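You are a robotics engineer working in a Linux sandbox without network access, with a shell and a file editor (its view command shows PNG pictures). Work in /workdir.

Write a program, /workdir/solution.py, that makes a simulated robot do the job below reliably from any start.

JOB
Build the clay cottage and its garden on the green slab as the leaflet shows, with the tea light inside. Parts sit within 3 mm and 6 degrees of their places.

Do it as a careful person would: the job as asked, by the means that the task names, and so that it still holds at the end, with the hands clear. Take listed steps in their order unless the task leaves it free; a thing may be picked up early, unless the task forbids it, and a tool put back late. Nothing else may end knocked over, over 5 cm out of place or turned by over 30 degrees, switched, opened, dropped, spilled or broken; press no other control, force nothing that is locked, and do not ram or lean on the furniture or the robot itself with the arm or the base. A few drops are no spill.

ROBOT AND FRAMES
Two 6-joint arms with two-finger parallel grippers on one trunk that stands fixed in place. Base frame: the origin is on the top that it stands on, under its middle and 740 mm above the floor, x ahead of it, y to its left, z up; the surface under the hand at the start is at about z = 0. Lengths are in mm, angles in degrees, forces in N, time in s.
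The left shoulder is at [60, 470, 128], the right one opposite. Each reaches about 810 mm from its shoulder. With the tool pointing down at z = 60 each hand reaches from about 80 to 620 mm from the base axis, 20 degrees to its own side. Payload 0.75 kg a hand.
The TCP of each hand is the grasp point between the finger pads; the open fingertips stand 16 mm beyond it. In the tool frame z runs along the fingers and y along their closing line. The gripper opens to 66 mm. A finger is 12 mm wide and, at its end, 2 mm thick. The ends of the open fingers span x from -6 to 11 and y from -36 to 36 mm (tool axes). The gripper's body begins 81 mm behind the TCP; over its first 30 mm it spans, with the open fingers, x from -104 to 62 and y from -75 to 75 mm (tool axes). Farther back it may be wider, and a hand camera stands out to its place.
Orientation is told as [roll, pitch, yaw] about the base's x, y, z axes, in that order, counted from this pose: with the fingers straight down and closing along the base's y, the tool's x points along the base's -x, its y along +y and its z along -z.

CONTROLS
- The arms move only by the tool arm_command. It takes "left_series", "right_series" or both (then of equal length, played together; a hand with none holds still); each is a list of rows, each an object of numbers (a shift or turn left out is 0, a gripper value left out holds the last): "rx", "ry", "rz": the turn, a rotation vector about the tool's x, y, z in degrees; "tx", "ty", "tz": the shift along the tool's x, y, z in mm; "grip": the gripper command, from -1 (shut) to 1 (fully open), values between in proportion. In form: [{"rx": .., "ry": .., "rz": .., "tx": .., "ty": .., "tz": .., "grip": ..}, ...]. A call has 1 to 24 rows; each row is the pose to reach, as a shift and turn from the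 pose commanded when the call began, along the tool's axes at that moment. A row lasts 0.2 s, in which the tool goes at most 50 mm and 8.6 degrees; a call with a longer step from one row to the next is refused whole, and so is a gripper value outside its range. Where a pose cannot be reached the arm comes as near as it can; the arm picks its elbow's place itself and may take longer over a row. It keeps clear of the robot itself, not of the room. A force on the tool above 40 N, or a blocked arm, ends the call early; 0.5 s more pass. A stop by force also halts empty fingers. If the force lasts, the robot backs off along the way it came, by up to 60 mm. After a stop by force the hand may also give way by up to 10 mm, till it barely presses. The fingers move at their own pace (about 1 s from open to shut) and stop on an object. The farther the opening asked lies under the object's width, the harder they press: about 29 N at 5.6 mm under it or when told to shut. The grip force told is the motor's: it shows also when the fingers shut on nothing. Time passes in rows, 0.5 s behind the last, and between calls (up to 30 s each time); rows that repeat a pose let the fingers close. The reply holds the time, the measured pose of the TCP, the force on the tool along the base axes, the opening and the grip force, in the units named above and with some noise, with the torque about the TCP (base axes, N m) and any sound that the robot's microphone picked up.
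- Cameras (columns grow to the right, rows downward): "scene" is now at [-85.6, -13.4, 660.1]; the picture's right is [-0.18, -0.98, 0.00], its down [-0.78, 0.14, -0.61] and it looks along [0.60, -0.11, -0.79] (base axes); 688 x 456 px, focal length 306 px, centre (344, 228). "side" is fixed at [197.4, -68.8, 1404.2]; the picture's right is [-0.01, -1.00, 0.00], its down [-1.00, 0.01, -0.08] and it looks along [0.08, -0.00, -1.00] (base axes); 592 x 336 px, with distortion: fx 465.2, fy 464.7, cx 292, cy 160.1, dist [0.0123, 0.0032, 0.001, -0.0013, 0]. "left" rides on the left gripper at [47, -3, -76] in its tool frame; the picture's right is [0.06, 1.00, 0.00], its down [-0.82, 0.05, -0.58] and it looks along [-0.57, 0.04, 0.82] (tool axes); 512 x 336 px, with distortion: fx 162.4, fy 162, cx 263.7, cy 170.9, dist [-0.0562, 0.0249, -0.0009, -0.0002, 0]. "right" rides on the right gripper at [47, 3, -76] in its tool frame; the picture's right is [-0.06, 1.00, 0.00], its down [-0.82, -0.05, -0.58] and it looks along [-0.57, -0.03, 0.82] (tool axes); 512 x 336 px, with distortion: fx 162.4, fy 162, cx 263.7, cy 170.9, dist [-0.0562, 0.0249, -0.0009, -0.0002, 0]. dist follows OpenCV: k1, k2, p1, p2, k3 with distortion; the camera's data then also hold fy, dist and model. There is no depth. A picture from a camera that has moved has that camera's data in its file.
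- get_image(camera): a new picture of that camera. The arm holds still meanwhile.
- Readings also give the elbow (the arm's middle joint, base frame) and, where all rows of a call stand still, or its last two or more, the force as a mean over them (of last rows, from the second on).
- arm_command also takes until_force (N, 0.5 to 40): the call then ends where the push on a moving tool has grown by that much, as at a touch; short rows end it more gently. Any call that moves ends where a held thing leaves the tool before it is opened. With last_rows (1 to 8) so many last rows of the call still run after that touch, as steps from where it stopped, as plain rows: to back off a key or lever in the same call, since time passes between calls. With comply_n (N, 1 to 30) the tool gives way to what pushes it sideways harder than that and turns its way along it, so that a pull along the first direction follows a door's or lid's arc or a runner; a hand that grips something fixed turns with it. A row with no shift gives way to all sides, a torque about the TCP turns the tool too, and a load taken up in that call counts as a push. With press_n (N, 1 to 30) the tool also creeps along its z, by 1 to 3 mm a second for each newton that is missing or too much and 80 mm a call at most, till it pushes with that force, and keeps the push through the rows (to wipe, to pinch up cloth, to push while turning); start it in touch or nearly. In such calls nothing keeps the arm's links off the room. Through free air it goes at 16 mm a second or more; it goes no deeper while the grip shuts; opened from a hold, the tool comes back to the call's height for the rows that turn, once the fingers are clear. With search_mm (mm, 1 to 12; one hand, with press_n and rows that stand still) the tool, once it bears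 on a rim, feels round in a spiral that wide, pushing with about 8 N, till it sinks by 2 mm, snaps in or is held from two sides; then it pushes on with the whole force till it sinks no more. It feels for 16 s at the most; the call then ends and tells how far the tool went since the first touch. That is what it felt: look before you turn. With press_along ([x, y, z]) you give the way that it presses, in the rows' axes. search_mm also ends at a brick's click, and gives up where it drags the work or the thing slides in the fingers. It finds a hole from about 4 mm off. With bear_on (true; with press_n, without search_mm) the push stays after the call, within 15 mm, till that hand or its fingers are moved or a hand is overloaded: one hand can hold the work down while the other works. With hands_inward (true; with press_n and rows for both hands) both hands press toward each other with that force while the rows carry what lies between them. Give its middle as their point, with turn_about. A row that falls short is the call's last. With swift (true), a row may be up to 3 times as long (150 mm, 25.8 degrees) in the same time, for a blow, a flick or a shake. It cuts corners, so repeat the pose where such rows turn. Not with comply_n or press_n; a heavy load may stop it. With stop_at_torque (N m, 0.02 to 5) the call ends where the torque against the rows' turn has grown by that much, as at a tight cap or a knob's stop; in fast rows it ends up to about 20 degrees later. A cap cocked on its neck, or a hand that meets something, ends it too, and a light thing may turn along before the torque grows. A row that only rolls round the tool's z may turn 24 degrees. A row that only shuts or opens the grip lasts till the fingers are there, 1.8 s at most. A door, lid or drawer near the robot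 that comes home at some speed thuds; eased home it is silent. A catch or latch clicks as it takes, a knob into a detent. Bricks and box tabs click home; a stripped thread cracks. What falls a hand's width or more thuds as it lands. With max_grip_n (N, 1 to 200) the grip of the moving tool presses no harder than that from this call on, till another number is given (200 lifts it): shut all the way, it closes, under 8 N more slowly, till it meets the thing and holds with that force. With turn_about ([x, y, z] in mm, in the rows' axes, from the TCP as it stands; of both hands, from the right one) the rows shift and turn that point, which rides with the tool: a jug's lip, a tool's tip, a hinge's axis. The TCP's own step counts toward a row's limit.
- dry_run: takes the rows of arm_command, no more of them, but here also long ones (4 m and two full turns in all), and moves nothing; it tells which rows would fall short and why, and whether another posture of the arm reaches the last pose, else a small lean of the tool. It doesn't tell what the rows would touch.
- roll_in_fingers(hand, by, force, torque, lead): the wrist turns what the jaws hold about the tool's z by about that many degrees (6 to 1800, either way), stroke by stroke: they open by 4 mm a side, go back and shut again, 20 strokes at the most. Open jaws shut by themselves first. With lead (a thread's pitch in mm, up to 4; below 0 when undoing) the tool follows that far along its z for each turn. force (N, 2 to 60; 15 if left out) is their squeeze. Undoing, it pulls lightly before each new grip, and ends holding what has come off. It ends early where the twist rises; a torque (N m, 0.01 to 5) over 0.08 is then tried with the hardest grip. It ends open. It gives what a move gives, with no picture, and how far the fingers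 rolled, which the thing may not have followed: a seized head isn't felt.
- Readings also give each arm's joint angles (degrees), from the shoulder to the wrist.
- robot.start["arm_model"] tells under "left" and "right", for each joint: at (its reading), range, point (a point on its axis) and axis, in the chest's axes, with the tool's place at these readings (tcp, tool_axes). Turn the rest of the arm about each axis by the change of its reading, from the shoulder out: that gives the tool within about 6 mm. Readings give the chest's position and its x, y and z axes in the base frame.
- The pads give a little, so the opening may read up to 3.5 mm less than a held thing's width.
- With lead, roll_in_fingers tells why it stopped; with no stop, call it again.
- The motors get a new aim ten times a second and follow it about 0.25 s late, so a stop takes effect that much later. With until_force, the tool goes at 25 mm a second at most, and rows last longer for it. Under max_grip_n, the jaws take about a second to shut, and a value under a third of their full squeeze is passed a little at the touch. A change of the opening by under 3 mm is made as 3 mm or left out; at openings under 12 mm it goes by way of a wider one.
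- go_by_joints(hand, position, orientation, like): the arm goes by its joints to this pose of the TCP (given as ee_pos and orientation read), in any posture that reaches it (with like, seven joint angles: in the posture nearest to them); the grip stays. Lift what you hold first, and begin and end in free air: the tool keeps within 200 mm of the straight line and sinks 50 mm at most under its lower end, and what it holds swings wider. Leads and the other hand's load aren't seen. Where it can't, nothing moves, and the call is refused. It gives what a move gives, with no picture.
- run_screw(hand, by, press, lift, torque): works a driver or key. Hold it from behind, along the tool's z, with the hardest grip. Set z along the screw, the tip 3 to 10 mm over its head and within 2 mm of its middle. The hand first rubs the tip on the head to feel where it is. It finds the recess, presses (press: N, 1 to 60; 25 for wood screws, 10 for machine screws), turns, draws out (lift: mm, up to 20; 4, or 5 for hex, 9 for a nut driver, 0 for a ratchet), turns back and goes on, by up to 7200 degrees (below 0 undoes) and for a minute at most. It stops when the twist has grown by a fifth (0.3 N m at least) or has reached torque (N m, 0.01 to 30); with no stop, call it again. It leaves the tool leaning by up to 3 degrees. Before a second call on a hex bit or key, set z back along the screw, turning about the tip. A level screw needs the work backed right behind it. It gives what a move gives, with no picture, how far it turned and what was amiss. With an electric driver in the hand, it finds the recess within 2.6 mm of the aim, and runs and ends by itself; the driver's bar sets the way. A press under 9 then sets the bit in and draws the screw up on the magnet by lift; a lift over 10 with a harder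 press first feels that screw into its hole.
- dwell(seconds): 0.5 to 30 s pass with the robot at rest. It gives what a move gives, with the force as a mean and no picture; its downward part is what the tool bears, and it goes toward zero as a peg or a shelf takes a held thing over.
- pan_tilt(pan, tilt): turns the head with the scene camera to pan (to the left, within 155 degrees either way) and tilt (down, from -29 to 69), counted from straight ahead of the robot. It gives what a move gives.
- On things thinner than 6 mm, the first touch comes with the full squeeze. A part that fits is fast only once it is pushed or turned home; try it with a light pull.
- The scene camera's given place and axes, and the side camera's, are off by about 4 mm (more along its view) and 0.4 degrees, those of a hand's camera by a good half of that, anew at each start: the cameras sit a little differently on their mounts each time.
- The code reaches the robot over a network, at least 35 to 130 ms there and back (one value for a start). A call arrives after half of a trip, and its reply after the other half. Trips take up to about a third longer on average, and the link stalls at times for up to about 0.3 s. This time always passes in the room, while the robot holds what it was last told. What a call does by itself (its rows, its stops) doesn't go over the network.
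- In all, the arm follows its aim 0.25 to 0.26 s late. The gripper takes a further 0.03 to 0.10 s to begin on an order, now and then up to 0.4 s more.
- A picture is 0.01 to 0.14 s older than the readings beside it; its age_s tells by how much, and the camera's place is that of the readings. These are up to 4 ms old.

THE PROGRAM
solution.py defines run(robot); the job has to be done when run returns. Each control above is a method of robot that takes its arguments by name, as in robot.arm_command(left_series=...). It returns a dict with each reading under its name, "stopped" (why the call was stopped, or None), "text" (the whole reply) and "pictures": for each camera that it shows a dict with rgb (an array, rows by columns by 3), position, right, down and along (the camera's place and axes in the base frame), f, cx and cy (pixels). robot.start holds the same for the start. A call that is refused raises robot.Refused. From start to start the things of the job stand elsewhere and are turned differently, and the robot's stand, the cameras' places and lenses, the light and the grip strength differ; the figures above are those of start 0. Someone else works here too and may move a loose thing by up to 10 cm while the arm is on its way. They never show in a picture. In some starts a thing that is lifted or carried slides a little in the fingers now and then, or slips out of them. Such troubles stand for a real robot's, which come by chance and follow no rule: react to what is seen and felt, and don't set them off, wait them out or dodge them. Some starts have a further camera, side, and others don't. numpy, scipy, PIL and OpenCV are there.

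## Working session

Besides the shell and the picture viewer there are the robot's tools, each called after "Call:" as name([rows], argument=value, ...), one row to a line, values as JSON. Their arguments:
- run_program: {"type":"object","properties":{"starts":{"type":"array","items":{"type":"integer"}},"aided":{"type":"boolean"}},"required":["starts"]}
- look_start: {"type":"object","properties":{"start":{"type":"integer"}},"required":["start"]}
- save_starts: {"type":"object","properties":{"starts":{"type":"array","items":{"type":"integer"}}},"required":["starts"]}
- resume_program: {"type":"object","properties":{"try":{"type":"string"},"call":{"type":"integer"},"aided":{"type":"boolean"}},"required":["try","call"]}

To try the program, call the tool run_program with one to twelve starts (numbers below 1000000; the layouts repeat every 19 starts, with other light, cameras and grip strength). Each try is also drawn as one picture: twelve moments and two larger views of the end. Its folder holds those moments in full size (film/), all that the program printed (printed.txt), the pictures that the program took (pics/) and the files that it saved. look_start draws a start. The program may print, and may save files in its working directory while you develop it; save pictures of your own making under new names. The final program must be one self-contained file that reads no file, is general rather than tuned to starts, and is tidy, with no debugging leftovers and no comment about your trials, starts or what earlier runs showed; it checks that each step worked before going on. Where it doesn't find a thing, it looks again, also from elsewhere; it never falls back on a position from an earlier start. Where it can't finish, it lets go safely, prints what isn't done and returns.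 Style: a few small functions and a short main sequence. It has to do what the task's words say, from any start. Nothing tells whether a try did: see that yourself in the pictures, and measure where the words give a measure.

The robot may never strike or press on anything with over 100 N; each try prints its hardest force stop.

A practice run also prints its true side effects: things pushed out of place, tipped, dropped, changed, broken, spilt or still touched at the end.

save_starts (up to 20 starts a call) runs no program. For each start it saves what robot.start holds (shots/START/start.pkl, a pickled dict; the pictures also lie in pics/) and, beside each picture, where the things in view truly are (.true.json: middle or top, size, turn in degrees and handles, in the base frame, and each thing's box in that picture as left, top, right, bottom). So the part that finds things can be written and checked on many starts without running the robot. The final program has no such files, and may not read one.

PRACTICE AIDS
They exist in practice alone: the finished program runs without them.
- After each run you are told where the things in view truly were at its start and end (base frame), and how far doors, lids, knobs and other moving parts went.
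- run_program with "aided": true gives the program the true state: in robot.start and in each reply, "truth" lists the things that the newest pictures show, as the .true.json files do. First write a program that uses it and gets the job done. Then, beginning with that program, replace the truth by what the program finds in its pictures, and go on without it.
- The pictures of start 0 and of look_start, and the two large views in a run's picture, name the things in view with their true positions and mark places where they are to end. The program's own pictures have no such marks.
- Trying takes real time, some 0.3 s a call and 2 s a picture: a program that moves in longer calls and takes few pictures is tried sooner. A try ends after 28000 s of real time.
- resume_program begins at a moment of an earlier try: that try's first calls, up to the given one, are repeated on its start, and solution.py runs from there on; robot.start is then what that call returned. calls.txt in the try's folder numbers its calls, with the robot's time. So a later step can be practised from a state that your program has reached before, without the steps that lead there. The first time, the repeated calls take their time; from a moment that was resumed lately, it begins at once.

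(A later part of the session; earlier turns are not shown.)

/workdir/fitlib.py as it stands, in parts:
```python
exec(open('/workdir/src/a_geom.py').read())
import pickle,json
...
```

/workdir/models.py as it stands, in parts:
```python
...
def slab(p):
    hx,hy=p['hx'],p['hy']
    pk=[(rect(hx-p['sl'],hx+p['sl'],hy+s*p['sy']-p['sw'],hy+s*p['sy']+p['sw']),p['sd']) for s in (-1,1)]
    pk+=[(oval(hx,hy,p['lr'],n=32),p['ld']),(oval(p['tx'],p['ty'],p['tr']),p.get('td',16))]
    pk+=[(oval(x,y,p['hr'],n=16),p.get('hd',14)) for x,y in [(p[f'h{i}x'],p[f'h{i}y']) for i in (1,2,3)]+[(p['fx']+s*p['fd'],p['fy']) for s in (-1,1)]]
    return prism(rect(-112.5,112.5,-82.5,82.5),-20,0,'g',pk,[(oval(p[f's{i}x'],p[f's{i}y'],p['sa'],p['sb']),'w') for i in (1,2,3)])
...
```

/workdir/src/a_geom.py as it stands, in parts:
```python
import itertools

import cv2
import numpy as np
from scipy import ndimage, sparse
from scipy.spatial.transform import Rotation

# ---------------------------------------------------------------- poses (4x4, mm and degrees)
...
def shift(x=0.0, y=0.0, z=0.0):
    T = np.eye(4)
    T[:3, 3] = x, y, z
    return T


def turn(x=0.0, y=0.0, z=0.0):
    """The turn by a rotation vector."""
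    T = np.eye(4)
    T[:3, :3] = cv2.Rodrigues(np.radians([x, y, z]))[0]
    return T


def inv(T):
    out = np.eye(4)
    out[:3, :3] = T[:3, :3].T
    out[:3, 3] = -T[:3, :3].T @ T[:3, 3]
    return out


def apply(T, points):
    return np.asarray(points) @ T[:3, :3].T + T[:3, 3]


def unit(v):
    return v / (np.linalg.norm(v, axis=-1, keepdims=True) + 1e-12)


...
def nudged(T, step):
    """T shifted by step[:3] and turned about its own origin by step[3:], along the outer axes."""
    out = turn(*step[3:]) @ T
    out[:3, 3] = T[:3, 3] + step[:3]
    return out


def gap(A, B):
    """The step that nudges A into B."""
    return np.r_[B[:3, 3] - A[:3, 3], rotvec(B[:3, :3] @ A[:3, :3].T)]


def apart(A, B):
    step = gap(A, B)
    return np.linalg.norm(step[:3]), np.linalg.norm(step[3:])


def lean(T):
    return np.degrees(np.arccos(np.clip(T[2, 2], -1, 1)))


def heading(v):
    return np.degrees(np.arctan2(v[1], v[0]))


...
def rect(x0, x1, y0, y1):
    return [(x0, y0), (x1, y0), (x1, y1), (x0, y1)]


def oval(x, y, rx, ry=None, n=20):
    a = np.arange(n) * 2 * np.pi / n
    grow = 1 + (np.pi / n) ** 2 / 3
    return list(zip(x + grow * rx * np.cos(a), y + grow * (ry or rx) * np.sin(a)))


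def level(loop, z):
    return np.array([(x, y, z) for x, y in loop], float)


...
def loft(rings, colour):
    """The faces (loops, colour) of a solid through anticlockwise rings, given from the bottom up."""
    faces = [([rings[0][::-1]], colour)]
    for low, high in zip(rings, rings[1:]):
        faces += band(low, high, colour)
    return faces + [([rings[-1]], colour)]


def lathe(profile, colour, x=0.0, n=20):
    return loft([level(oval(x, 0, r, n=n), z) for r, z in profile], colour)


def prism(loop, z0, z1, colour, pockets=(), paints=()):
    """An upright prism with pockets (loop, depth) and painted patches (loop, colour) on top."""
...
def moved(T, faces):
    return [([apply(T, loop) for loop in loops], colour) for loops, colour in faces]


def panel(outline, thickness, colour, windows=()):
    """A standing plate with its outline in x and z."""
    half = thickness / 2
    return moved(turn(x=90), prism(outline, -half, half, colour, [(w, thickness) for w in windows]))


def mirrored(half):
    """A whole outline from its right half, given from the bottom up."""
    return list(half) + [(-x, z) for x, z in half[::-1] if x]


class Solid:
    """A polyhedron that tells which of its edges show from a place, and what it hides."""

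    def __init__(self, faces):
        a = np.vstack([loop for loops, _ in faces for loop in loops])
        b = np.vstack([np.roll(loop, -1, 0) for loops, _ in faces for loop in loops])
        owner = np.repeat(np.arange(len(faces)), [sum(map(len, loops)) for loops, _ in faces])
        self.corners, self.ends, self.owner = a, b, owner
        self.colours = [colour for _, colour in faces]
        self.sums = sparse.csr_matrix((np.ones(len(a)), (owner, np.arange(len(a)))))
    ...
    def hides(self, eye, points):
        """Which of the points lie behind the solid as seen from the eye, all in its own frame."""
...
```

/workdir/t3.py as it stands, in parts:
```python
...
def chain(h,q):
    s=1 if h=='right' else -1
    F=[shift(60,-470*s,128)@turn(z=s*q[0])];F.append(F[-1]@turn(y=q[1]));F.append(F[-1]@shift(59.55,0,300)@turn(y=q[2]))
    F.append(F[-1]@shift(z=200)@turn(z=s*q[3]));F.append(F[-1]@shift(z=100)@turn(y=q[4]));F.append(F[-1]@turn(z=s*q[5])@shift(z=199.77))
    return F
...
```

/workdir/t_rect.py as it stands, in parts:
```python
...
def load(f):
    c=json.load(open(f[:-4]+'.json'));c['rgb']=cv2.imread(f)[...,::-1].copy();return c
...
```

View /workdir/v/a.png

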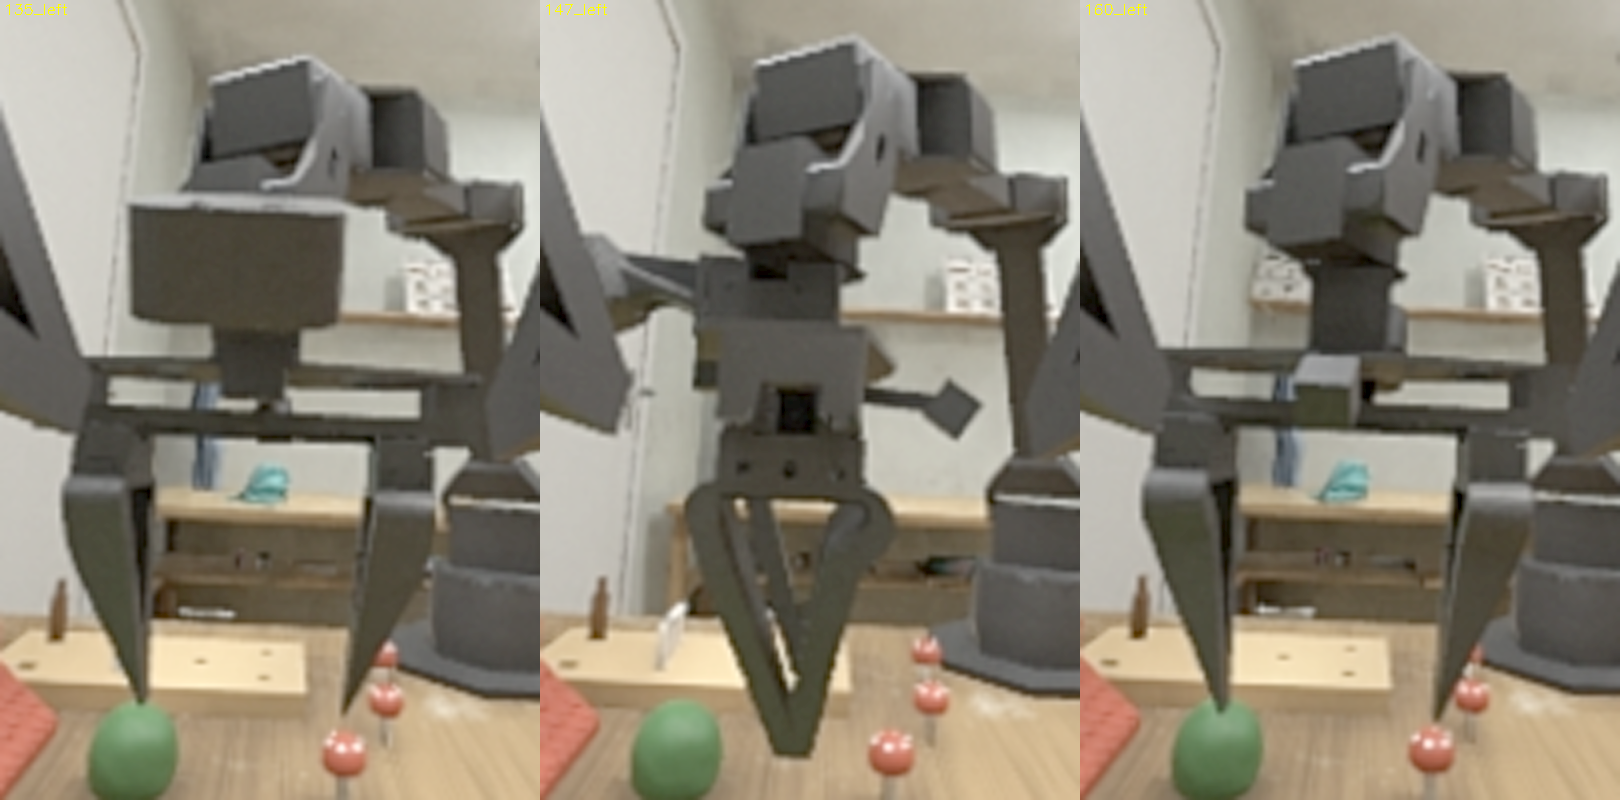

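```bash
cd /workdir && python - <<'E'
s=open('src/a_geom.py').read()
s=s.replace("""import itertools

import cv2
import numpy as np
from scipy import ndimage, sparse
from scipy.spatial.transform import Rotation
""",'''"""Builds the clay cottage and its garden on the green slab.

The scene camera finds the kit, and both arms are calibrated on it with their hand cameras. Each part
is then measured from close by, picked up, lined up over its place under the eyes of both hands, set
in and checked. Lengths are in mm and angles in degrees; poses are 4x4 matrices in the base frame.
"""
import itertools

import cv2
import numpy as np
from scipy import ndimage, optimize, sparse
from scipy.spatial.distance import cdist
from scipy.spatial.transform import Rotation


class Trouble(Exception):
    """A step has not worked."""

""").replace("poses (4x4, mm and degrees)","poses")
s=s.replace('''class Solid:
    """A polyhedron that tells which of its edges show from a place, and what it hides."""
''','''class Solid:
    """A polyhedron with its edges in short pieces; it tells what it hides and how far off points are."""

    FACETS = unit(np.array([d for d in itertools.product(range(-2, 3), repeat=3) if np.gcd.reduce(d) == 1]))
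''')
s=s.replace('''        self.sharp = (bend < 0.75) | painted
''','''        self.sharp = (bend < 0.75) | painted
        dots = a[self.edge] + (b - a)[self.edge] * self.begin[:, None]
        self.dots = dots[np.unique(np.round(dots / 4), axis=0, return_index=True)[1]]
        self.hull = (a @ self.FACETS.T).max(0)
        self.middle = (self.low + self.high) / 2

    def distance(self, points, radii, far):
        """The least distance of balls from the solid's hull, in its own frame, or far if it is more."""
        near = np.maximum(self.low - points, points - self.high).max(1) - radii < far
        return np.min((points[near] @ self.FACETS.T - self.hull).max(1) - radii[near], initial=far)
''')
open('src/a_geom.py','w').write(s)
E
cat > src/b_kit.py <<'E'


# ---------------------------------------------------------------- the kit

HOUSE = shift(-30, 18)
TRUNK_HOLE = shift(78, 35)
TOADSTOOL_HOLES = [shift(88, -18), shift(-3, -67), shift(-88, -55)]
RACK_SLOTS = [shift(y=y, z=-12) for y in (105, 50, -5, -60, -115)]
BLOCK_HOLES = [shift(0, -35), shift(-28, -85), shift(28, -85)]
BLOCK_SOCKET = shift(-30, 85)


def slab_faces():
    pockets = [(rect(-87.4, 27.4, y - 4.4, y + 4.4), 10) for y in (-14, 50)]
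    pockets += [(oval(*HOUSE[:2, 3], 19.5, n=28), 6), (oval(*TRUNK_HOLE[:2, 3], 7.35), 14)]
    pockets += [(oval(*T[:2, 3], 4.4, n=14), 12) for T in TOADSTOOL_HOLES + [shift(30, -58), shift(86, -58)]]
    stones = [(oval(x, y, 10, 6), "white") for x, y in ((-44, -37), (-39, -53), (-45, -69))]
    return prism(rect(-112.5, 112.5, -82.5, 82.5), -20, 0, "lawn", pockets, stones)


def wall_faces(windows, doorway=()):
    outline = mirrored([(57, 0), (57, 62), (50.1, 62), (47.7, 57), (47.7, 41), (38.3, 41), (38.3, 57), (35.9, 62)])
    return panel(outline + list(doorway), 8, "cream", [rect(x - 8, x + 8, 31.3, 47.4) for x in windows])


def gable_faces():
    outline = mirrored([(27.3, 0), (27.3, 31), (36.7, 31), (36.7, 0), (46, 0), (46, 48.2), (0, 85)])
    return panel(outline, 8, "cream", [rect(-8, 8, 28.2, 44.3)])


def roof_faces():
    slopes = panel(mirrored([(0, 40), (48, 0), (54, 7.7), (11, 44)]), 112.5, "tile")
    ridge = prism(rect(-56.2, 56.2, -11, 11), 43.9, 64, "tile", [(rect(19.5, 32.5, -6.5, 6.5), 13)])
    return moved(turn(z=90), slopes) + ridge


def fence_faces():
    picket = panel(mirrored([(4, 12.3), (4, 38.5), (1, 42)]), 6, "white")
    faces = [face for x in range(-28, 29, 14) for face in moved(shift(x), picket)]
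    for x, z in ((-28, 17.5), (28, 29.5)):
        faces += panel(rect(-27, 27, z, z + 4.8), 3.7, "white")
        faces += lathe([(2.25, 0), (4, 2.4), (4, 12.4)], "white", x, 12)
    return faces


class Kind:
    """A sort of thing: its shape, how many turns about z leave it the same, the tilts in which it may
    rest, and the height and width at which the fingertips pinch it."""

    def __init__(self, name, faces, symmetry=1, tilts=(0,), pinch=(0, 0)):
        self.name, self.solid, self.tilts = name, Solid(faces), tilts
        self.turns = [turn(z=360 * i / symmetry) for i in range(symmetry)]
        self.round = symmetry == ROUND
        self.height, self.width = pinch


ROUND = 24
FLAT = (0, 90, -90)
BOARD = Kind("board", prism(rect(-440, 440, -165, 165), -9, 0, "wood"))
SLAB = Kind("slab", slab_faces())
RACK = Kind("rack", prism(rect(-70, 70, -140, 140), -18, 0, "pine"))
BLOCK = Kind("block", prism(rect(-55, 55, -115, 115), -18, 0, "pine",
                            [(oval(*T[:2, 3], 4.5, n=14), 12) for T in BLOCK_HOLES]
                            + [(rect(-36.5, -23.5, 78.5, 91.5), 12)]))
DOOR = Kind("door", panel(mirrored([(12, 0), (12, 50), (9, 54.5)]), 8, "blue"), 2, FLAT, (43, 8))
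LIGHT = Kind("tea light", lathe([(19, 0), (19, 17), (18, 18)], "white", n=28)
             + lathe([(2.7, 17.5), (4.3, 23.6), (1, 34)], "flame", n=10), ROUND, (0, 24, 90, 139), (11, 38))
FRONT = Kind("doorway wall", wall_faces([19], [(-27.3, 0), (-27.3, 51.4), (-0.7, 51.4), (-0.7, 0)]),
             1, FLAT, (46, 8))
BACK = Kind("back wall", wall_faces([-18, 18]), 2, FLAT, (46, 8))
GABLE = Kind("gable", gable_faces(), 2, FLAT, (62, 8))
ROOF = Kind("roof", roof_faces(), 1, (0, 127, -127), (51, 22))
CHIMNEY = Kind("chimney", prism(rect(-6, 6, -6, 6), 0, 13.5, "brown")
               + prism(rect(-10, 10, -10, 10), 13, 32, "brown", [(oval(0, 0, 4.5, n=12), 8)]),
               4, (0, 90, 180), (22, 20))
TRUNK = Kind("trunk", lathe([(7, 0), (7, 48), (4, 48.01), (4, 59), (2.8, 62)], "bark", n=16),
             ROUND, (0, 90), (36, 14))
CROWN = Kind("crown", lathe([(16.5, 0), (21.8, 7), (23.2, 17.4), (22.5, 26.5), (18.3, 35), (9.5, 42)], "leaf", n=24),
             ROUND, (0, 90, 180), (18, 46))
FENCE = Kind("fence", fence_faces(), 2, FLAT, (28, 6))
TOADSTOOL = Kind("toadstool", lathe([(10.4, 22.3), (12, 26.9), (10.6, 32.9), (7.1, 36.2), (3, 37)], "red")
                 + lathe([(2.25, 0), (4, 2.4), (4, 23)], "white", n=12), ROUND, (0, 71, 100, 135, 180), (27, 24))


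class Thing:
    """One thing on the table, with its pose once that is known."""

    def __init__(self, kind, T=None):
        self.kind, self.solid, self.T = kind, kind.solid, T

    @property
    def middle(self):
        return apply(self.T, self.solid.middle)


def clearance(balls, things, far=30.0):
    """How far the balls (x, y, z, radius) keep off the table and the things."""
    points, radii = balls[:, :3], balls[:, 3]
    far = min(far, (points[:, 2] - radii).min())
    for thing in things:
        far = thing.solid.distance((points - thing.T[:3, 3]) @ thing.T[:3, :3], radii, far)
    return far
E
cat > src/c_arm.py <<'E'


# ---------------------------------------------------------------- the arms

DOWN = np.diag([-1.0, 1.0, -1.0, 1.0])
LOWEST, HIGHEST = np.array([[-100, -80, 16, -120, 12, -168], [120, 66, 165, 120, 120, 168]])
PARKED = np.array([5.0, -20, 105, 0, 85, 0])
FRICTION = np.array([0.1, 0.6, 0.25, 0.12, 0.15, 0.15])
FINGERTIP = np.array([3.7, 0.0, 12.0])


def finger_balls():
    balls = [(x, 16, -70, 12) for x in (-8, 8)]
    for z in (15, 12, 8, 4, -1, -7, -14, -22, -31, -41, -52):
        back = 16 - z
        r = 0.9 + 0.125 * back
        for x in np.linspace(-1.2 - 0.3 * back + r, 8.6 + 0.27 * back - r, 4):
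            balls.append((x, 0.1 * back + r, z, r + 0.3))
    return np.array(balls)


FINGER_BALLS = finger_balls()
HAND_BALLS = np.array([(-83, 0, -114, 33), (-45, 0, -125, 22), (52, 0, -82, 12), (33, 0, -87, 8),
                       (0, 0, -125, 33), (0, 0, -160, 36), (0, 0, -200, 42)]
                      + [(x, y, -92, 14) for x in (-9, 9) for y in range(-63, 64, 14)], float)


def placed_balls(T, balls):
    return np.c_[apply(T, balls[:, :3]), balls[:, 3]]


def hand_balls(T, width):
    finger = FINGER_BALLS + (0, width / 2, 0, 0)
    return placed_balls(T, np.vstack([HAND_BALLS, finger, finger * (1, -1, 1, 1)]))


class Chain:
    """An arm's kinematics, with errors in its six joints, its stand (six) and its camera's mount (six)."""

    def __init__(self, side, errors=np.zeros(18)):
        self.side, self.errors = side, errors
        self.signs = np.array([side, 1, 1, side, 1, side])
        self.stand = nudged(shift(60, -470 * side, 128), errors[6:12])

    def links(self, q):
        a = (q + self.errors[:6]) * self.signs
        elbow = self.stand @ turn(z=a[0]) @ turn(y=a[1]) @ shift(59.55, 0, 300) @ turn(y=a[2])
        wrist = elbow @ shift(z=300) @ turn(z=a[3]) @ turn(y=a[4]) @ turn(z=a[5])
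        return self.stand, elbow, wrist, wrist @ shift(z=199.77)

    def tool(self, q):
        return self.links(q)[-1]

    def joints(self, T):
        local = inv(self.stand) @ T
        wrist = apply(local, (0, 0, -199.77))
        upper, span = np.hypot(59.55, 300), np.linalg.norm(wrist)
        slope = np.degrees(np.arccos(wrist[2] / span))
        rise, fall = (np.degrees(np.arccos(min(1, (a * a + span * span - b * b) / (2 * a * span))))
                      for a, b in ((upper, 300), (300, upper)))
        M = (turn(z=heading(wrist)) @ turn(y=slope + fall)).T @ local
        a = [heading(wrist), slope - rise - 11.227, rise + fall + 11.227,
             heading(M[:, 2]), lean(M), heading((-M[2, 0], M[2, 1]))]
        return np.array(a) * self.signs - self.errors[:6]

    def reach(self, T):
        """The joint angles for a tool pose, or None where it is out of easy reach."""
        q = self.joints(T)
        return q if (q > LOWEST).all() and (q < HIGHEST).all() and q[2] > 30 else None


class Arm:
    """One arm: where it is and what it holds, and moves along joint paths that allow for friction."""

    def __init__(self, robot, name):
        self.robot, self.name = robot, name
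        self.nominal = self.chain = Chain(1 if name == "right" else -1)
        self.held = self.hold = self.other = None
        self.read(robot.start)
        self.mount = inv(self.tool) @ camera_pose(robot.start["pictures"][name])
        self.aim, self.sense = self.q.copy(), np.zeros(6)

    def read(self, reply):
        T = shift(*reply[self.name + "_ee_pos"])
        T[:3, :3] = Rotation.from_euler("xyz", reply[self.name + "_orientation"], degrees=True).as_matrix()
        self.q = self.nominal.joints(T @ DOWN)
        self.width = reply[self.name + "_gripper_width"]

    @property
    def tool(self):
        return self.chain.tool(self.q)

    @property
    def lens(self):
        return nudged(self.mount, self.chain.errors[12:])

    def balls(self, q, width=None):
        shoulder, elbow, wrist, tool = self.chain.links(q)
        spine = np.vstack([np.linspace(elbow[:3, 3], wrist[:3, 3], 9)[:-1],
                           np.linspace(shoulder[:3, 3], elbow[:3, 3], 6)[:-1]])
        return np.vstack([np.c_[spine, [30] * 8 + [50] * 5], hand_balls(tool, self.width if width is None else width)])

    def room(self, q, things, width=None, alone=False):
        """How far the arm, with what it holds, keeps off the things, itself and the other arm."""
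        balls = self.balls(q, width)
        if self.held:
            dots = apply(self.chain.tool(q) @ self.hold, self.held.solid.dots)
            balls = np.vstack([balls, np.c_[dots, np.ones(len(dots))]])
        room = min(clearance(balls, things), cdist(balls[13:14, :3], balls[:13, :3]).min() - 45)
        return room if alone else min(room, between(balls, self.other.balls(self.other.q)))

    def send(self, aims, **options):
        """Plays the joint aims as rows; a stop is a Trouble."""
        for first in range(0, len(aims), 20):
            start, part = inv(self.nominal.tool(self.aim)), aims[first:first + 20]
            steps = [gap(np.eye(4), start @ self.nominal.tool(q)) for q in part]
            rows = [dict(zip(("tx", "ty", "tz", "rx", "ry", "rz"), map(float, step))) for step in steps]
            reply = self.robot.arm_command(**{self.name + "_series": rows}, **options)
            self.read(reply)
            self.aim = part[-1]
            if reply["stopped"] or "short" in reply["text"]:
                self.aim, self.sense = self.q.copy(), np.zeros(6)
                raise Trouble(f"the {self.name} arm was stopped: {reply['stopped']}")

    def follow(self, path, pace=1.0, **options):
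        """Goes through the joint postures, each joint led by as much as its friction holds it back."""
        knots = np.vstack([np.linspace(a, b, 8, endpoint=False) for a, b in zip([self.q] + path, path)] + [path[-1]])
        poses = [self.nominal.tool(q) for q in knots]
        costs = [max(np.divide(apart(A, B), (30, 5.8))) + 1e-6 for A, B in zip(poses, poses[1:])]
        along = np.r_[0, np.cumsum(costs)] / pace
        count = int(np.ceil(along[-1] + 1.2))
        speeds = np.minimum(1, 0.4 * (1 + np.minimum(np.arange(count), np.arange(count)[::-1])))
        bias, last, aims = self.aim - self.q - self.sense * FRICTION, self.q, []
        for s in np.cumsum(speeds) / speeds.sum() * along[-1]:
            q = np.array([np.interp(s, along, column) for column in knots.T])
            self.sense = np.clip(self.sense + (q - last) / 0.1, -1, 1)
            aims.append(q + bias + self.sense * FRICTION)
            last = q
        self.send(aims + aims[-1:], **options)

    def line(self, start, end):
        """The joint postures along a straight move of the tool, or None where it leaves the reach."""
        count = int(max(np.divide(apart(start, end), (12, 6)))) + 1
        path = [self.chain.reach(nudged(start, gap(start, end) * i / count)) for i in range(1, count + 1)]
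        return None if any(q is None for q in path) else path

    def glide(self, T, pace=0.4, **options):
        path = self.line(self.tool, T)
        if path is None:
            raise Trouble(f"the {self.name} arm is at the end of its reach")
        self.follow(path, pace, **options)

    def travel(self, goal, things):
        """Goes to a posture by the shortest clear way among some that lead over the things."""
        def above(q):
            return [[], [q - (0, 8, 0, 0, 0, 0)], [q - (0, 18, 0, 0, 0, 0)],
                    [q - (0, 10, 0, 0, 0, 0), np.r_[q[0], PARKED[1:5] - (15, 0, 0, 0), q[5]]]]

        def clear(path, margin):
            for a, b in zip([self.q] + path, path):
                for q in np.linspace(a, b, int(np.max(abs(b - a) / (1.5, 1.5, 2, 4, 4, 7))) + 2)[1:]:
                    need = min(margin, *(room - 2 + np.abs(q - end).max() for end, room in ends))
                    if self.room(q, things) < need:
                        return False
            return True

        ends = [(q, self.room(q, things)) for q in (self.q, goal)]
        ways = [up + down[::-1] + [goal] for up in above(self.q) for down in above(goal)]
        ways.sort(key=lambda way: np.abs(np.diff([self.q] + way, axis=0)).sum())
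        for margin, way in itertools.product((22, 8), ways):
            if clear(way, margin):
                return self.follow(way)
        raise Trouble(f"the {self.name} arm finds no clear way")

    def grip(self, width, **options):
        rows = [{"grip": float(np.clip(width / 33 - 1, -1, 1))}]
        self.read(self.robot.arm_command(**{self.name + "_series": rows}, **options))

    def viewpoints(self, target, distances, slopes):
        """Postures from which the camera has the target in the clear part of its picture."""
        for distance, slope, side, roll in itertools.product(distances, slopes, range(0, 360, 20), (0, 180)):
            sight = shift(*target) @ turn(z=side) @ turn(y=-slope) @ DOWN @ shift(z=-distance) @ turn(z=roll)
            q = self.chain.reach(sight @ turn(y=10) @ shift(*-self.lens[:3, 3]))
            if q is not None:
                yield q


def between(balls, others):
    return (cdist(balls[:, :3], others[:, :3]) - balls[:, 3:] - others[:, 3]).min()


def camera_pose(picture):
    u, _, v = np.linalg.svd(np.c_[picture["right"], picture["down"], picture["along"]])
    T = shift(*picture["position"])
    T[:3, :3] = u @ v
    return T
E
cat > dev.py <<'E'
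import glob,pickle,json,time,sys
for _f in sorted(glob.glob('/workdir/src/[a-y]_*.py')): exec(compile(open(_f).read(),_f,'exec'))
np.set_printoptions(precision=2,suppress=True,linewidth=200)
NAMES={'garden slab':SLAB,'tea light':LIGHT,'back wall':BACK,'doorway wall':FRONT,'clay door':DOOR,'gable':GABLE,'roof':ROOF,'chimney':CHIMNEY,'trunk':TRUNK,'crown':CROWN,'fence':FENCE,'toadstool':TOADSTOOL,'board':BOARD}
def true_things(tr):
    out=[]
    for t in tr:
        k=[v for n,v in NAMES.items() if n in t['name']]
        if not k: continue
        k=k[0];th=Thing(k,shift(*t['centre'])@turn(z=t['yaw'] if k is not BOARD else -90)@shift(*-k.solid.middle));th.tilt=t['tilt'];out.append(th)
        if k is BOARD:
            th.T[2,3]=9;c=t['centre'];out+=[Thing(RACK,shift(c[0],c[1]+230,27)@turn(z=-90)),Thing(BLOCK,shift(c[0]-10,c[1]-355,27)@turn(z=-90))]
            out[-1].tilt=out[-2].tilt=0
    return out
class Fake:
    def __init__(s,n): s.start=pickle.load(open(f'/workdir/shots/{n}/start.pkl','rb'))
def shot_truth(n): return true_things(json.load(open(glob.glob(f'/workdir/shots/{n}/pics/*scene.true.json')[0]))['things'])
E
cat > t8.py <<'E'
from dev import *
for n in range(19):
    r=Fake(n);A=[Arm(r,h) for h in('left','right')];th=shot_truth(n)
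    S=[t for t in th if t.kind is SLAB][0];B=[t for t in th if t.kind is BOARD][0]
    leaf=Thing(Kind('l',loft([level(rect(-215,235,190,400),-9),level(rect(-215,235,335,400),260)],'w')),B.T)
    obs=[t for t in th if t.kind in(SLAB,BOARD,RACK,BLOCK)]+[leaf]
    seq=[(DOOR,shift(-44,-14,-14)),(LIGHT,HOUSE@shift(z=-6)),(FRONT,HOUSE@shift(0,-32,-10)),(BACK,HOUSE@shift(0,32,-10)),(GABLE,HOUSE@shift(-43)@turn(z=90)),(GABLE,HOUSE@shift(43)@turn(z=90)),(ROOF,HOUSE@shift(z=45)),(CHIMNEY,HOUSE@shift(26,0,96)),(TRUNK,TRUNK_HOLE@shift(z=-14)),(CROWN,TRUNK_HOLE@shift(z=34)),(FENCE,shift(58,-58,-12))]+[(TOADSTOOL,T@shift(z=-12)) for T in TOADSTOOL_HOLES]
    line=[]
    for k,G in seq:
        G=S.T@G;res=''
        for a in (A if k in(LIGHT,TOADSTOOL,TRUNK,CROWN,FENCE) else A[:1] if k in (DOOR,FRONT,BACK,GABLE) else A[1:]):
            ok=None
            for tl in sorted(range(-80,81,5),key=abs):
                for U in (k.turns if len(k.turns)>1 else BACK.turns):
                    T=G@U@shift(z=k.height)@turn(y=-tl)@DOWN@shift(*-FINGERTIP)
                    q=a.chain.reach(T);q2=a.chain.reach(shift(z=65 if k in(GABLE,FRONT) else 30)@T)
                    if q is not None and q2 is not None and a.room(q,obs,k.width+8,True)>1.5: ok=tl;break
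                if ok is not None:break
            res+=a.name[0]+str(ok if ok is not None else 'XX')
        line.append(k.name[:2]+':'+res);obs.append(Thing(k,G))
    print(n,' '.join(line))
E
time python t8.py; grep -h -i "short" runs/*/printed.txt | head -3 | cut -c1-400
```

```text
  File "<stdin>", line 45
    ''')
    ^
SyntaxError: unterminated triple-quoted string literal (detected at line 46)
Traceback (most recent call last):
  File "/workdir/t8.py", line 3, in <module>
    r=Fake(n);A=[Arm(r,h) for h in('left','right')];th=shot_truth(n)
                                                       ~~~~~~~~~~^^^
  File "/workdir/dev.py", line 17, in shot_truth
    def shot_truth(n): return true_things(json.load(open(glob.glob(f'/workdir/shots/{n}/pics/*scene.true.json')[0]))['things'])
                              ~~~~~~~~~~~^^^^^^^^^^^^^^^^^^^^^^^^^^^^^^^^^^^^^^^^^^^^^^^^^^^^^^^^^^^^^^^^^^^^^^^^^^^^^^^^^^^^^^
  File "/workdir/dev.py", line 10, in true_things
    k=k[0];th=Thing(k,shift(*t['centre'])@turn(z=t['yaw'] if k is not BOARD else -90)@shift(*-k.solid.middle));th.tilt=t['tilt'];out.append(th)
                                                                                              ^^^^^^^^^^^^^^
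AttributeError: 'Solid' object has no attribute 'middle'

real	0m0.685s
user	0m0.616s
sys	0m0.072s
```

```bash
cd /workdir && cat > rep.py <<'E'
"""usage: python rep.py file <<EOF  with blocks  <<<<\nold\n====\nnew\n>>>>"""
import sys,re
t=sys.stdin.read();f=sys.argv[1] if len(sys.argv)>1 else None
for m in re.finditer(r'^<<<<(.*?)\n(.*?)^====\n(.*?)^>>>>',t,re.S|re.M):
    if m[1].strip(): f=m[1].strip()
    s=open(f).read();old,new=m[2],m[3]
    if '\n...\n' in old:
        a,b=old.split('\n...\n');
        if s.count(a+'\n')!=1: print('FAIL start',s.count(a+'\n'),f,a[:80]);continue
        i=s.index(a+'\n');j=s.find(b,i+len(a))
        if j<0: print('FAIL end',f,b[:80]);continue
        s=s[:i]+new+s[j+len(b):]
    elif s.count(old)!=1: print('FAIL',s.count(old),f,old[:100]);continue
    else: s=s.replace(old,new)
    open(f,'w').write(s)
E
python rep.py <<'E'
<<<< src/a_geom.py
import itertools
...
# ---------------------------------------------------------------- poses (4x4, mm and degrees)
====
"""Builds the clay cottage and its garden on the green slab.

The scene camera finds the kit, and both arms are calibrated on it with their hand cameras. Each part
is then measured from close by, picked up, lined up over its place under the eyes of both hands, set
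in and checked. Lengths are in mm and angles in degrees; poses are 4x4 matrices in the base frame.
"""
import itertools

import cv2
import numpy as np
from scipy import ndimage, optimize, sparse
from scipy.spatial.distance import cdist
from scipy.spatial.transform import Rotation


class Trouble(Exception):
    """A step has not worked."""


# ---------------------------------------------------------------- poses
>>>>
<<<<
    """A polyhedron that tells which of its edges show from a place, and what it hides."""
====
    """A polyhedron with its edges in short pieces; it tells what it hides and how far off points are."""

    FACETS = unit(np.array([d for d in itertools.product(range(-2, 3), repeat=3) if np.gcd.reduce(d) == 1]))
>>>>
<<<<
        self.sharp = (bend < 0.75) | painted
====
        self.sharp = (bend < 0.75) | painted
        dots = a[self.edge] + (b - a)[self.edge] * self.begin[:, None]
        self.dots = dots[np.unique(np.round(dots / 4), axis=0, return_index=True)[1]]
        self.hull = (a @ self.FACETS.T).max(0)
        self.middle = (self.low + self.high) / 2

    def distance(self, points, radii, far):
        """The least distance of balls from the solid's hull, in its own frame, or far if it is more."""
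        near = np.maximum(self.low - points, points - self.high).max(1) - radii < far
        return np.min((points[near] @ self.FACETS.T - self.hull).max(1) - radii[near], initial=far)
>>>>
E
time python t8.py; grep -h -i "extra" runs/*/printed.txt | cut -c1-500 | sort | uniq | head -5
```

```text
0 do:l0 te:lXXrXX do:l0 ba:l-15 ga:l0 ga:l-25 ro:r-20 ch:r-15 tr:l-45r0 cr:lXXr0 fe:lXXr0 to:l-20r0 to:l0r0 to:l0r-20
1 do:l0 te:lXXrXX do:l0 ba:l0 ga:l0 ga:l-15 ro:r-15 ch:r-10 tr:l-40r0 cr:lXXr0 fe:l5r0 to:l-20r0 to:l0r0 to:l0r-15Traceback (most recent call last):
  File "/workdir/t8.py", line 4, in <module>
    S=[t for t in th if t.kind is SLAB][0];B=[t for t in th if t.kind is BOARD][0]
                                             ~~~~~~~~~~~~~~~~~~~~~~~~~~~~~~~~~~^^^
IndexError: list index out of range

real	0m2.966s
user	0m3.083s
sys	0m0.032s
```

```bash
cd /workdir && python rep.py <<'E'
<<<< dev.py
        if k is BOARD:
...
            out[-1].tilt=out[-2].tilt=0
====
        if k is BOARD: out.pop()
        if k is DOOR:
            c=np.array(t['centre'])+[115,-230,0];out+=[Thing(BOARD,shift(c[0],c[1],9)@turn(z=-90)),Thing(RACK,shift(c[0],c[1]+230,27)@turn(z=-90)),Thing(BLOCK,shift(c[0]-10,c[1]-355,27)@turn(z=-90))]
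            out[-1].tilt=out[-2].tilt=out[-3].tilt=0
>>>>
E
sed -i 's/(11, 38))/(12.5, 38))/' src/b_kit.py; sed -i 's/True)>1.5/True)>1/; s/print(n,/print(n,S.T[:2,3],round(heading(S.T[:,0])),B.T[:2,3],/' t8.py; python t8.py; cat runs/00[245]*/printed.txt | grep -v cmd | cut -c1-600 | head -20
```

```text
0 [401.  -7.] -96 [371.   0.] do:l0 te:l0r-15 do:l0 ba:l-15 ga:l0 ga:l-25 ro:r-20 ch:r-15 tr:l-45r0 cr:lXXr0 fe:lXXr0 to:l-20r0 to:l0r0 to:l0r-20
1 [361.   0.] -90 [371.   0.] do:l0 te:l0r-10 do:l0 ba:l0 ga:l0 ga:l-15 ro:r-15 ch:r-10 tr:l-40r0 cr:lXXr0 fe:l5r0 to:l-20r0 to:l0r0 to:l0r-15
2 [361.   0.] -90 [371.   0.] do:l0 te:l0r-10 do:l0 ba:l0 ga:l0 ga:l-15 ro:r-15 ch:r-10 tr:l-40r0 cr:lXXr0 fe:l5r0 to:l-20r0 to:l0r0 to:l0r-15
3 [366.  16.] -14 [371.   0.] do:l0 te:l0r-5 do:l0 ba:l0 ga:l0 ga:l0 ro:r-40 ch:r-15 tr:l-5r-20 cr:l-10r-25 fe:lXXr0 to:lXXr-5 to:l-20r0 to:l0r0
4 [385.  11.] 100 [371.   0.] do:l-10 te:l-5r0 do:l-10 ba:l0 ga:l-60 ga:l0 ro:r0 ch:r-10 tr:l0r-20 cr:l0r-25 fe:l0rXX to:l0rXX to:l-15r65 to:l-50r0
5 [311. -50.] -90 [321. -50.] do:l0 te:l0r0 do:l0 ba:l-5 ga:l0 ga:l-30 ro:r0 ch:r0 tr:lXXr0 cr:lXXr0 fe:lXXr0 to:l-25r0 to:l0r0 to:l0r0
6 [380.  26.] 94 [371.   0.] do:l-10 te:l0r0 do:l-10 ba:l0 ga:l-35 ga:l0 ro:r-5 ch:r-15 tr:l0r-25 cr:l0r-40 fe:l0rXX to:l0rXX to:l-15r65 to:l-50r0
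7 [409.  14.] -101 [371.   0.] do:l0 te:l0rXX do:l0 ba:l-10 ga:l0 ga:l-20 ro:r-25 ch:r-20 tr:l-30r0 cr:l-55r0 fe:l0r0 to:l-15r0 to:l0r0 to:l-5r-30
8 [418. -24.] 90 [371.   0.] do:l-30 te:l-15r0 do:l-30 ba:l-15 ga:l-65 ga:l-20 ro:r0 ch:r-10 tr:l0r-20 cr:l0r-15 fe:l-10rXX to:l0rXX to:lXXr-25 to:lXXr0
9 [357. -35.] 107 [321. -50.] do:l-20 te:l-10r0 do:l-20 ba:l15 ga:lXX ga:l-30 ro:r0 ch:r0 tr:l0r0 cr:l0r0 fe:l0rXX to:l0r10 to:l-15r-15 to:l-50r0
10 [354.  18.] -77 [371.   0.] do:l0 te:l0r-10 do:l0 ba:l0 ga:l0 ga:l-10 ro:r-20 ch:r-20 tr:l-45r0 cr:lXXr0 fe:l0r0 to:l-20r0 to:l0r0 to:l0r-10
11 [361.   0.] -90 [371.   0.] do:l0 te:l0r-10 do:l0 ba:l0 ga:l0 ga:l-15 ro:r-15 ch:r-10 tr:l-40r0 cr:lXXr0 fe:l5r0 to:l-20r0 to:l0r0 to:l0r-15
12 [401. -31.] -173 [371. -50.] do:l-25 te:lXXr0 do:l-30 ba:lXX ga:l-35 ga:l-20 ro:r-10 ch:r-5 tr:l-10r0 cr:l-15r0 fe:l0r0 to:l0r0 to:l0r-25 to:l-10rXX
13 [368.  18.] -75 [371.   0.] do:l0 te:l0r-15 do:l0 ba:l0 ga:l0 ga:l-15 ro:r-25 ch:r-20 tr:lXXr0 cr:lXXr0 fe:l5r0 to:l-20r0 to:l0r0 to:l0r-10
14 [378. -58.] -95 [371. -50.] do:l0 te:l-10r0 do:l-10 ba:l-20 ga:l-10 ga:l-40 ro:r-5 ch:r0 tr:lXXr0 cr:lXXr0 fe:lXXr0 to:l-35r0 to:l0r0 to:l0r0
15 [325.   8.] -63 [321.   0.] do:l0 te:l0r0 do:l0 ba:l0 ga:l0 ga:l0 ro:r-15 ch:r-10 tr:l-10r0 cr:l-15r0 fe:l5r0 to:l-25r0 to:l0r0 to:l0r0
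16 [361.   0.] -90 [371.   0.] do:l0 te:l0r-10 do:l0 ba:l0 ga:l0 ga:l-15 ro:r-15 ch:r-10 tr:l-40r0 cr:lXXr0 fe:l5r0 to:l-20r0 to:l0r0 to:l0r-15
17 [404.  17.] -179 [371.   0.] do:l-5 te:l-10r-10 do:l-10 ba:l-30 ga:l-30 ga:l-10 ro:r-25 ch:r-15 tr:l0r0 cr:l0r0 fe:l0r-25 to:l0r0 to:l0rXX to:l-5rXX
18 [363. -51.] -173 [321. -50.] do:l-25 te:l-15r0 do:l-30 ba:lXX ga:l-30 ga:l-20 ro:r0 ch:r0 tr:l-10r0 cr:l-15r0 fe:l0r0 to:l0r0 to:l0r0 to:l-10rXX
['Refused', 'start']
t: 2.2
left_ee_pos: [337.7, 100.3, 223.2]
left_orientation: [0.7, 0.5, -0.3]
left_contact_force: [-1.3, 1.5, -1.6]
left_mean force: [-1.27, 1.51, -1.36]
left_ft_torque: [-0.14, -0.08, -0.01]
left_gripper_width: 65.9
left_gripper_force: 0.1
left_joint angles: [53.1, 22.1, 0.0, 60.3, 0.1, 98.5, 52.8]
left_elbow: [161.0, 336.1, 383.0]
right_ee_pos: [298.8, -327.7, 259.8]
right_orientation: [0.4, 0.0, -0.2]
right_contact_force: [3.2, 2.2, 2.7]
right_mean force: [3.06, 1.8, 1.82]
right_ft_torque: [-0.01, -0.01, -0.02]
right_gripper_width: 65.9
right_gripper_force: 0.1
right_joint angles: [30.6, -15.3, 0.0, 100.2, 0.4, 94.9, 30.7]
right_elbow: [41.1, -480.8, 433.2]
```

```bash
cd /workdir && df -h . | tail -1; cat > harness.py <<'E'


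# ---- development harness
import pickle, time, traceback, builtins
np.set_printoptions(precision=2, suppress=True, linewidth=200)
_LOG = []
_TXT = []
def note(*a):
    _TXT.append('[%d] ' % len(_LOG) + ' '.join(str(round(x, 2) if isinstance(x, float) else x) for x in a))
class _Tap:
    def __init__(s, r):
        s.r = r; s.start = r.start; s.Refused = r.Refused
    def __getattr__(s, n):
        def f(**kw):
            try: o = getattr(s.r, n)(**kw)
            except s.Refused as e:
                _LOG.append((n, kw, {'refused': str(e)})); note('REFUSED', e); raise
            d = {k: v for k, v in o.items() if k not in ('pictures', 'text')}
            d['text'] = '\n'.join(l for l in o['text'].split('\n') if not l.startswith(('t:', 'left_', 'right_', 'chest', 'head', 'left joints allow', 'right joints allow')))
            if n != 'get_image' and (d['text'] or o['stopped']): note('TEXT', o['stopped'], '|', d['text'])
            d['pictures'] = {c: {k: v for k, v in p.items() if k != 'rgb'} for c, p in (o.get('pictures') or {}).items()}
            _LOG.append((n, kw, d))
            return o
        return f
_run = run
def run(robot):
    t = time.time(); c = time.process_time()
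    try: _run(_Tap(robot))
    except Exception:
        note(traceback.format_exc()); print(traceback.format_exc()[-400:])
    finally:
        note('real', time.time() - t, 'cpu', time.process_time() - c)
        pickle.dump((robot.start, _LOG), open('log.pkl', 'wb')); open('notes.txt', 'w').write('\n'.join(_TXT) + '\n')
E
cat > x4.py <<'E'
NAMES={'garden slab':SLAB,'tea light':LIGHT,'back wall':BACK,'doorway wall':FRONT,'clay door':DOOR,'gable':GABLE,'roof':ROOF,'chimney':CHIMNEY,'trunk':TRUNK,'crown':CROWN,'fence':FENCE,'toadstool':TOADSTOOL}
def run(robot):
    L,R=Arm(robot,'left'),Arm(robot,'right');L.other,R.other=R,L
    for a in (L,R): a.travel(PARKED,[])
    robot.pan_tilt(pan=-8,tilt=57)
    o=robot.get_image(camera='scene');th=[]
    for t in o['truth']:
        k=[v for n,v in NAMES.items() if n in t['name']]
        if not k: continue
        k=k[0];th.append(Thing(k,shift(*t['centre'])@turn(z=t['yaw'])@shift(*-k.solid.middle)))
        if k is DOOR:
            c=np.array(t['centre'])+[115,-230,0];th+=[Thing(BOARD,shift(c[0],c[1],9)@turn(z=-90)),Thing(RACK,shift(c[0],c[1]+230,27)@turn(z=-90)),Thing(BLOCK,shift(c[0]-10,c[1]-355,27)@turn(z=-90))]
            th.append(Thing(Kind('l',loft([level(rect(-215,235,190,400),-9),level(rect(-215,235,335,400),260)],'w')),th[-3].T))
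    g=lambda k:[t for t in th if t.kind is k]
    for a in (L,R):
        Q=[]
        for k,n in ((SLAB,6),(RACK if a is L else BLOCK,3)):
            C=[q for q in a.viewpoints(g(k)[0].T[:3,3],(190,240),(10,30,50)) if a.room(q,th)>=29.9]
            for i in range(n):
                Q.append(C[np.argmax(cdist(np.array(C)/(1,1,1,1,1,2.5),np.array(Q+[PARKED])/(1,1,1,1,1,2.5)).min(1))])
        while Q:
            q=Q.pop(int(np.argmin(cdist(Q,[a.q]))));a.travel(q,th);robot.get_image(camera=a.name);note(a.name,q,a.q-q)
        for t in (g(LIGHT)+g(CHIMNEY)+g(TOADSTOOL)+g(ROOF) if a is R else g(DOOR)):
            C=[q for q in a.viewpoints(t.middle,(160,),(25,45)) if a.room(q,th)>=25]
            if C: q=C[np.argmin(cdist(C,[a.q]))];a.travel(q,th);robot.get_image(camera=a.name);note(t.kind.name,q,a.q-q)
        a.travel(PARKED,th)
E
cat src/[a-c]_*.py x4.py harness.py > solution.py
```

```text
/dev/vda        252G  1.8G   80G   3% /
```

Call:
run_program(starts=[2,3], aided=true)

```text
start 2: the program ran to its end; ended at 151 s after 68 calls; force stops 0; side effects: none; picture: runs/007_start2/film.png
truly, at the start (base frame, mm): green clay garden slab middle [361.0, 0.0, 19.0], turned -90.0 degrees; battery tea light middle [195.0, -28.0, 23.0], turned 31.0 degrees; cottage back wall middle [476.0, 230.0, 46.0], turned -90.0 degrees; cottage doorway wall middle [421.0, 230.0, 46.0], turned -90.0 degrees; blue clay door middle [256.0, 230.0, 42.0], turned -90.0 degrees; cottage gable wall middle [366.0, 230.0, 57.0], turned -90.0 degrees; cottage gable wall middle [311.0, 230.0, 57.0], turned -90.0 degrees; red clay roof middle [456.0, -210.0, 41.0], turned -90.0 degrees; square clay chimney middle [512.0, -384.0, 25.0], turned 18.0 degrees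; clay tree trunk middle [446.0, -385.0, 44.0], turned -90.0 degrees; clay tree crown middle [341.0, -200.0, 30.0], turned -90.0 degrees; white clay fence middle [381.0, -355.0, 36.0], turned -90.0 degrees; red clay toadstool middle [249.0, -127.0, 27.0], turned -9.0 degrees; red clay toadstool middle [188.0, -256.0, 18.0], turned -130.0 degrees; red clay toadstool middle [228.0, -206.0, 26.0], turned 136.0 degrees; slab rack middle [371.0, 230.0, 18.0], turned -90.0 degrees
truly, at the end (base frame, mm): green clay garden slab middle [361.0, 0.0, 19.0], turned -90.0 degrees; battery tea light middle [195.0, -28.0, 23.0], turned 31.0 degrees; cottage back wall middle [476.0, 230.0, 46.0], turned -90.0 degrees; cottage doorway wall middle [421.0, 230.0, 46.0], turned -90.0 degrees; blue clay door middle [256.0, 230.0, 42.0], turned -90.0 degrees; cottage gable wall middle [366.0, 230.0, 57.0], turned -90.0 degrees; cottage gable wall middle [311.0, 230.0, 57.0], turned -90.0 degrees; red clay roof middle [456.0, -210.0, 41.0], turned -90.0 degrees; square clay chimney middle [512.0, -384.0, 25.0], turned 18.0 degrees; clay tree trunk middle [446.0, -385.0, 44.0], turned -90.0 degrees; clay tree crown middle [341.0, -200.0, 30.0], turned -90.0 degrees; white clay fence middle [381.0, -355.0, 36.0], turned -90.0 degrees; red clay toadstool middle [249.0, -127.0, 27.0], turned -9.0 degrees; red clay toadstool middle [188.0, -256.0, 18.0], turned -130.0 degrees; red clay toadstool middle [228.0, -206.0, 26.0], turned 136.0 degrees; garden pieces block middle [361.0, -355.0, 18.0], turned -90.0 degrees

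start 3: the program ran to its end; ended at 145 s after 68 calls; force stops 0; side effects: none; picture: runs/007_start3/film.png
truly, at the start (base frame, mm): green clay garden slab middle [366.0, 16.0, 19.0], turned -14.0 degrees; battery tea light middle [154.0, 42.0, 17.0], turned 178.0 degrees; cottage back wall middle [476.0, 230.0, 46.0], turned -90.0 degrees; cottage doorway wall middle [421.0, 230.0, 46.0], turned -90.0 degrees; blue clay door middle [256.0, 230.0, 42.0], turned -90.0 degrees; cottage gable wall middle [366.0, 230.0, 57.0], turned -90.0 degrees; cottage gable wall middle [311.0, 230.0, 57.0], turned -90.0 degrees; red clay roof middle [467.0, -182.0, 41.0], turned -84.0 degrees; square clay chimney middle [531.0, -301.0, 25.0], turned -117.0 degrees; clay tree trunk middle [446.0, -385.0, 44.0], turned -90.0 degrees; clay tree crown middle [341.0, -200.0, 30.0], turned -90.0 degrees; white clay fence middle [381.0, -355.0, 36.0], turned -90.0 degrees; red clay toadstool middle [136.0, -80.0, 9.0], turned -115.0 degrees; red clay toadstool middle [179.0, -358.0, 18.0], turned -17.0 degrees; red clay toadstool middle [169.0, -193.0, 18.0], turned -21.0 degrees; slab rack middle [371.0, 230.0, 18.0], turned -90.0 degrees
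truly, at the end (base frame, mm): green clay garden slab middle [366.0, 16.0, 19.0], turned -14.0 degrees; battery tea light middle [154.0, 42.0, 17.0], turned 178.0 degrees; cottage back wall middle [476.0, 230.0, 46.0], turned -90.0 degrees; cottage doorway wall middle [421.0, 230.0, 46.0], turned -90.0 degrees; blue clay door middle [256.0, 230.0, 42.0], turned -90.0 degrees; cottage gable wall middle [366.0, 230.0, 57.0], turned -90.0 degrees; cottage gable wall middle [311.0, 230.0, 57.0], turned -90.0 degrees; red clay roof middle [467.0, -182.0, 41.0], turned -84.0 degrees; square clay chimney middle [531.0, -301.0, 25.0], turned -117.0 degrees; clay tree trunk middle [446.0, -385.0, 44.0], turned -90.0 degrees; clay tree crown middle [341.0, -200.0, 30.0], turned -90.0 degrees; white clay fence middle [381.0, -355.0, 36.0], turned -90.0 degrees; red clay toadstool middle [136.0, -80.0, 9.0], turned -115.0 degrees; red clay toadstool middle [179.0, -358.0, 18.0], turned -17.0 degrees; red clay toadstool middle [169.0, -193.0, 18.0], turned -21.0 degrees; garden pieces block middle [361.0, -355.0, 18.0], turned -90.0 degrees
```

```bash
cd /workdir; cut -c1-300 runs/007_start2/notes.txt | head -40; ls runs/007_start2/pics | grep scene
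```

```text
[6] left [-4.17 31.51 88.66 46.63 99.74 46.53] [ 0.95  0.82 -0.64 -0.28  0.47  0.78]
[8] left [-11.58 -18.55 158.46  82.19  56.03  47.46] [ 0.09 -0.52  0.5   0.35  0.28 -0.98]
[11] left [ 77.15  11.35  98.51 -41.89  53.97  77.69] [ 0.09 -0.13 -0.22 -1.67 -0.51  1.53]
[14] left [ 57.07  41.96  42.61   0.    95.43 157.07] [-0.23  0.65 -0.66  0.34  0.49 -0.29]
[18] left [ 89.37  56.55  41.07 -56.85 102.61 -73.37] [-0.37  0.41 -0.26 -0.22 -0.18 -0.71]
[21] left [ 38.13  50.25  39.32  39.43  97.93 -98.87] [-0.06  0.97  0.34  0.3  -0.31  0.23]
[23] left [  62.34   19.4    85.12   -8.9    57.19 -154.04] [ 0.2  -1.53  0.46  0.04 -0.02  0.3 ]
[25] left [  61.42  -28.26  142.16  -40.09   41.32 -113.64] [-0.22 -0.79  0.19 -0.2  -0.08  0.56]
[27] left [  77.87    2.67  134.8  -107.31   33.84  -48.19] [ 0.34  0.59 -0.33  0.64  0.58 -0.82]
[29] door [101.32 -12.59 157.92 -74.49  57.18 -42.01] [-0.47 -0.1   0.14 -1.57 -0.35  1.3 ]
[33] right [-19.27  34.32  83.53  37.04 110.29  37.95] [ 0.36  0.69  0.03 -0.15  0.57  0.1 ]
[35] right [-48.08  -7.54 147.94  57.43  77.65  38.34] [ 0.16 -0.69  0.66  0.26 -0.31 -0.2 ]
[37] right [ 33.25   4.89 131.65  97.84  39.55  51.89] [-0.05 -0.29 -0.04 -0.34 -0.25  0.35]
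[40] right [ 77.22  11.31  98.39 -41.83  54.13  77.62] [-0.4   0.27 -0.12 -1.12  0.01  0.74]
[43] right [ 57.02  41.95  42.45   0.    95.6  157.02] [ 0.21  0.57 -1.1   0.63  0.6  -0.63]
[47] right [ 89.47  56.53  41.07 -56.83 102.71 -73.33] [-0.22  0.49 -1.   -0.23 -0.18 -0.62]
[50] right [ 38.08  50.14  39.35  39.43  98.02 -98.86] [ 0.01 -0.43  1.24  0.18 -0.12  0.74]
[52] right [ 61.33 -40.7  149.13 -41.87  57.67 -99.92] [-0.56 -1.89  0.98  0.43 -1.19 -0.56]
[54] right [  77.93    2.48  134.98 -107.25   33.88  -48.2 ] [ 0.51  1.11 -0.09 -0.54  1.02  0.46]
[56] tea light [ 90.56   5.55 120.92 -45.05  38.75 -97.12] [ 0.17  0.01  0.17 -0.84  0.03  0.47]
[59] chimney [  5.11  16.99  91.45  13.69  63.46 -60.16] [-0.28  0.06  0.23  1.82 -0.3  -0.78]
[61] toadstool [ 53.79   6.31 106.24  15.53  62.17 -72.86] [ 0.42  0.04 -0.57 -0.61  0.    0.13]
[63] toadstool [ 47.07 -18.12 135.08  16.67  59.62 -80.98] [ 0.8  -0.4   0.14 -0.09 -0.58  0.59]
[65] toadstool [ 48.    -6.75 122.28  16.39  60.76 -79.59] [-0.62  0.14  0.63  0.03 -0.03 -0.51]
[67] roof [ 22.19   4.99 112.44  34.15  38.79 -60.31] [-0.25  0.2  -0.72  0.3   1.16 -0.25]
[68] real 213.16 cpu 3.1
000_scene.json
000_scene.png
005_scene.json
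005_scene.png
```

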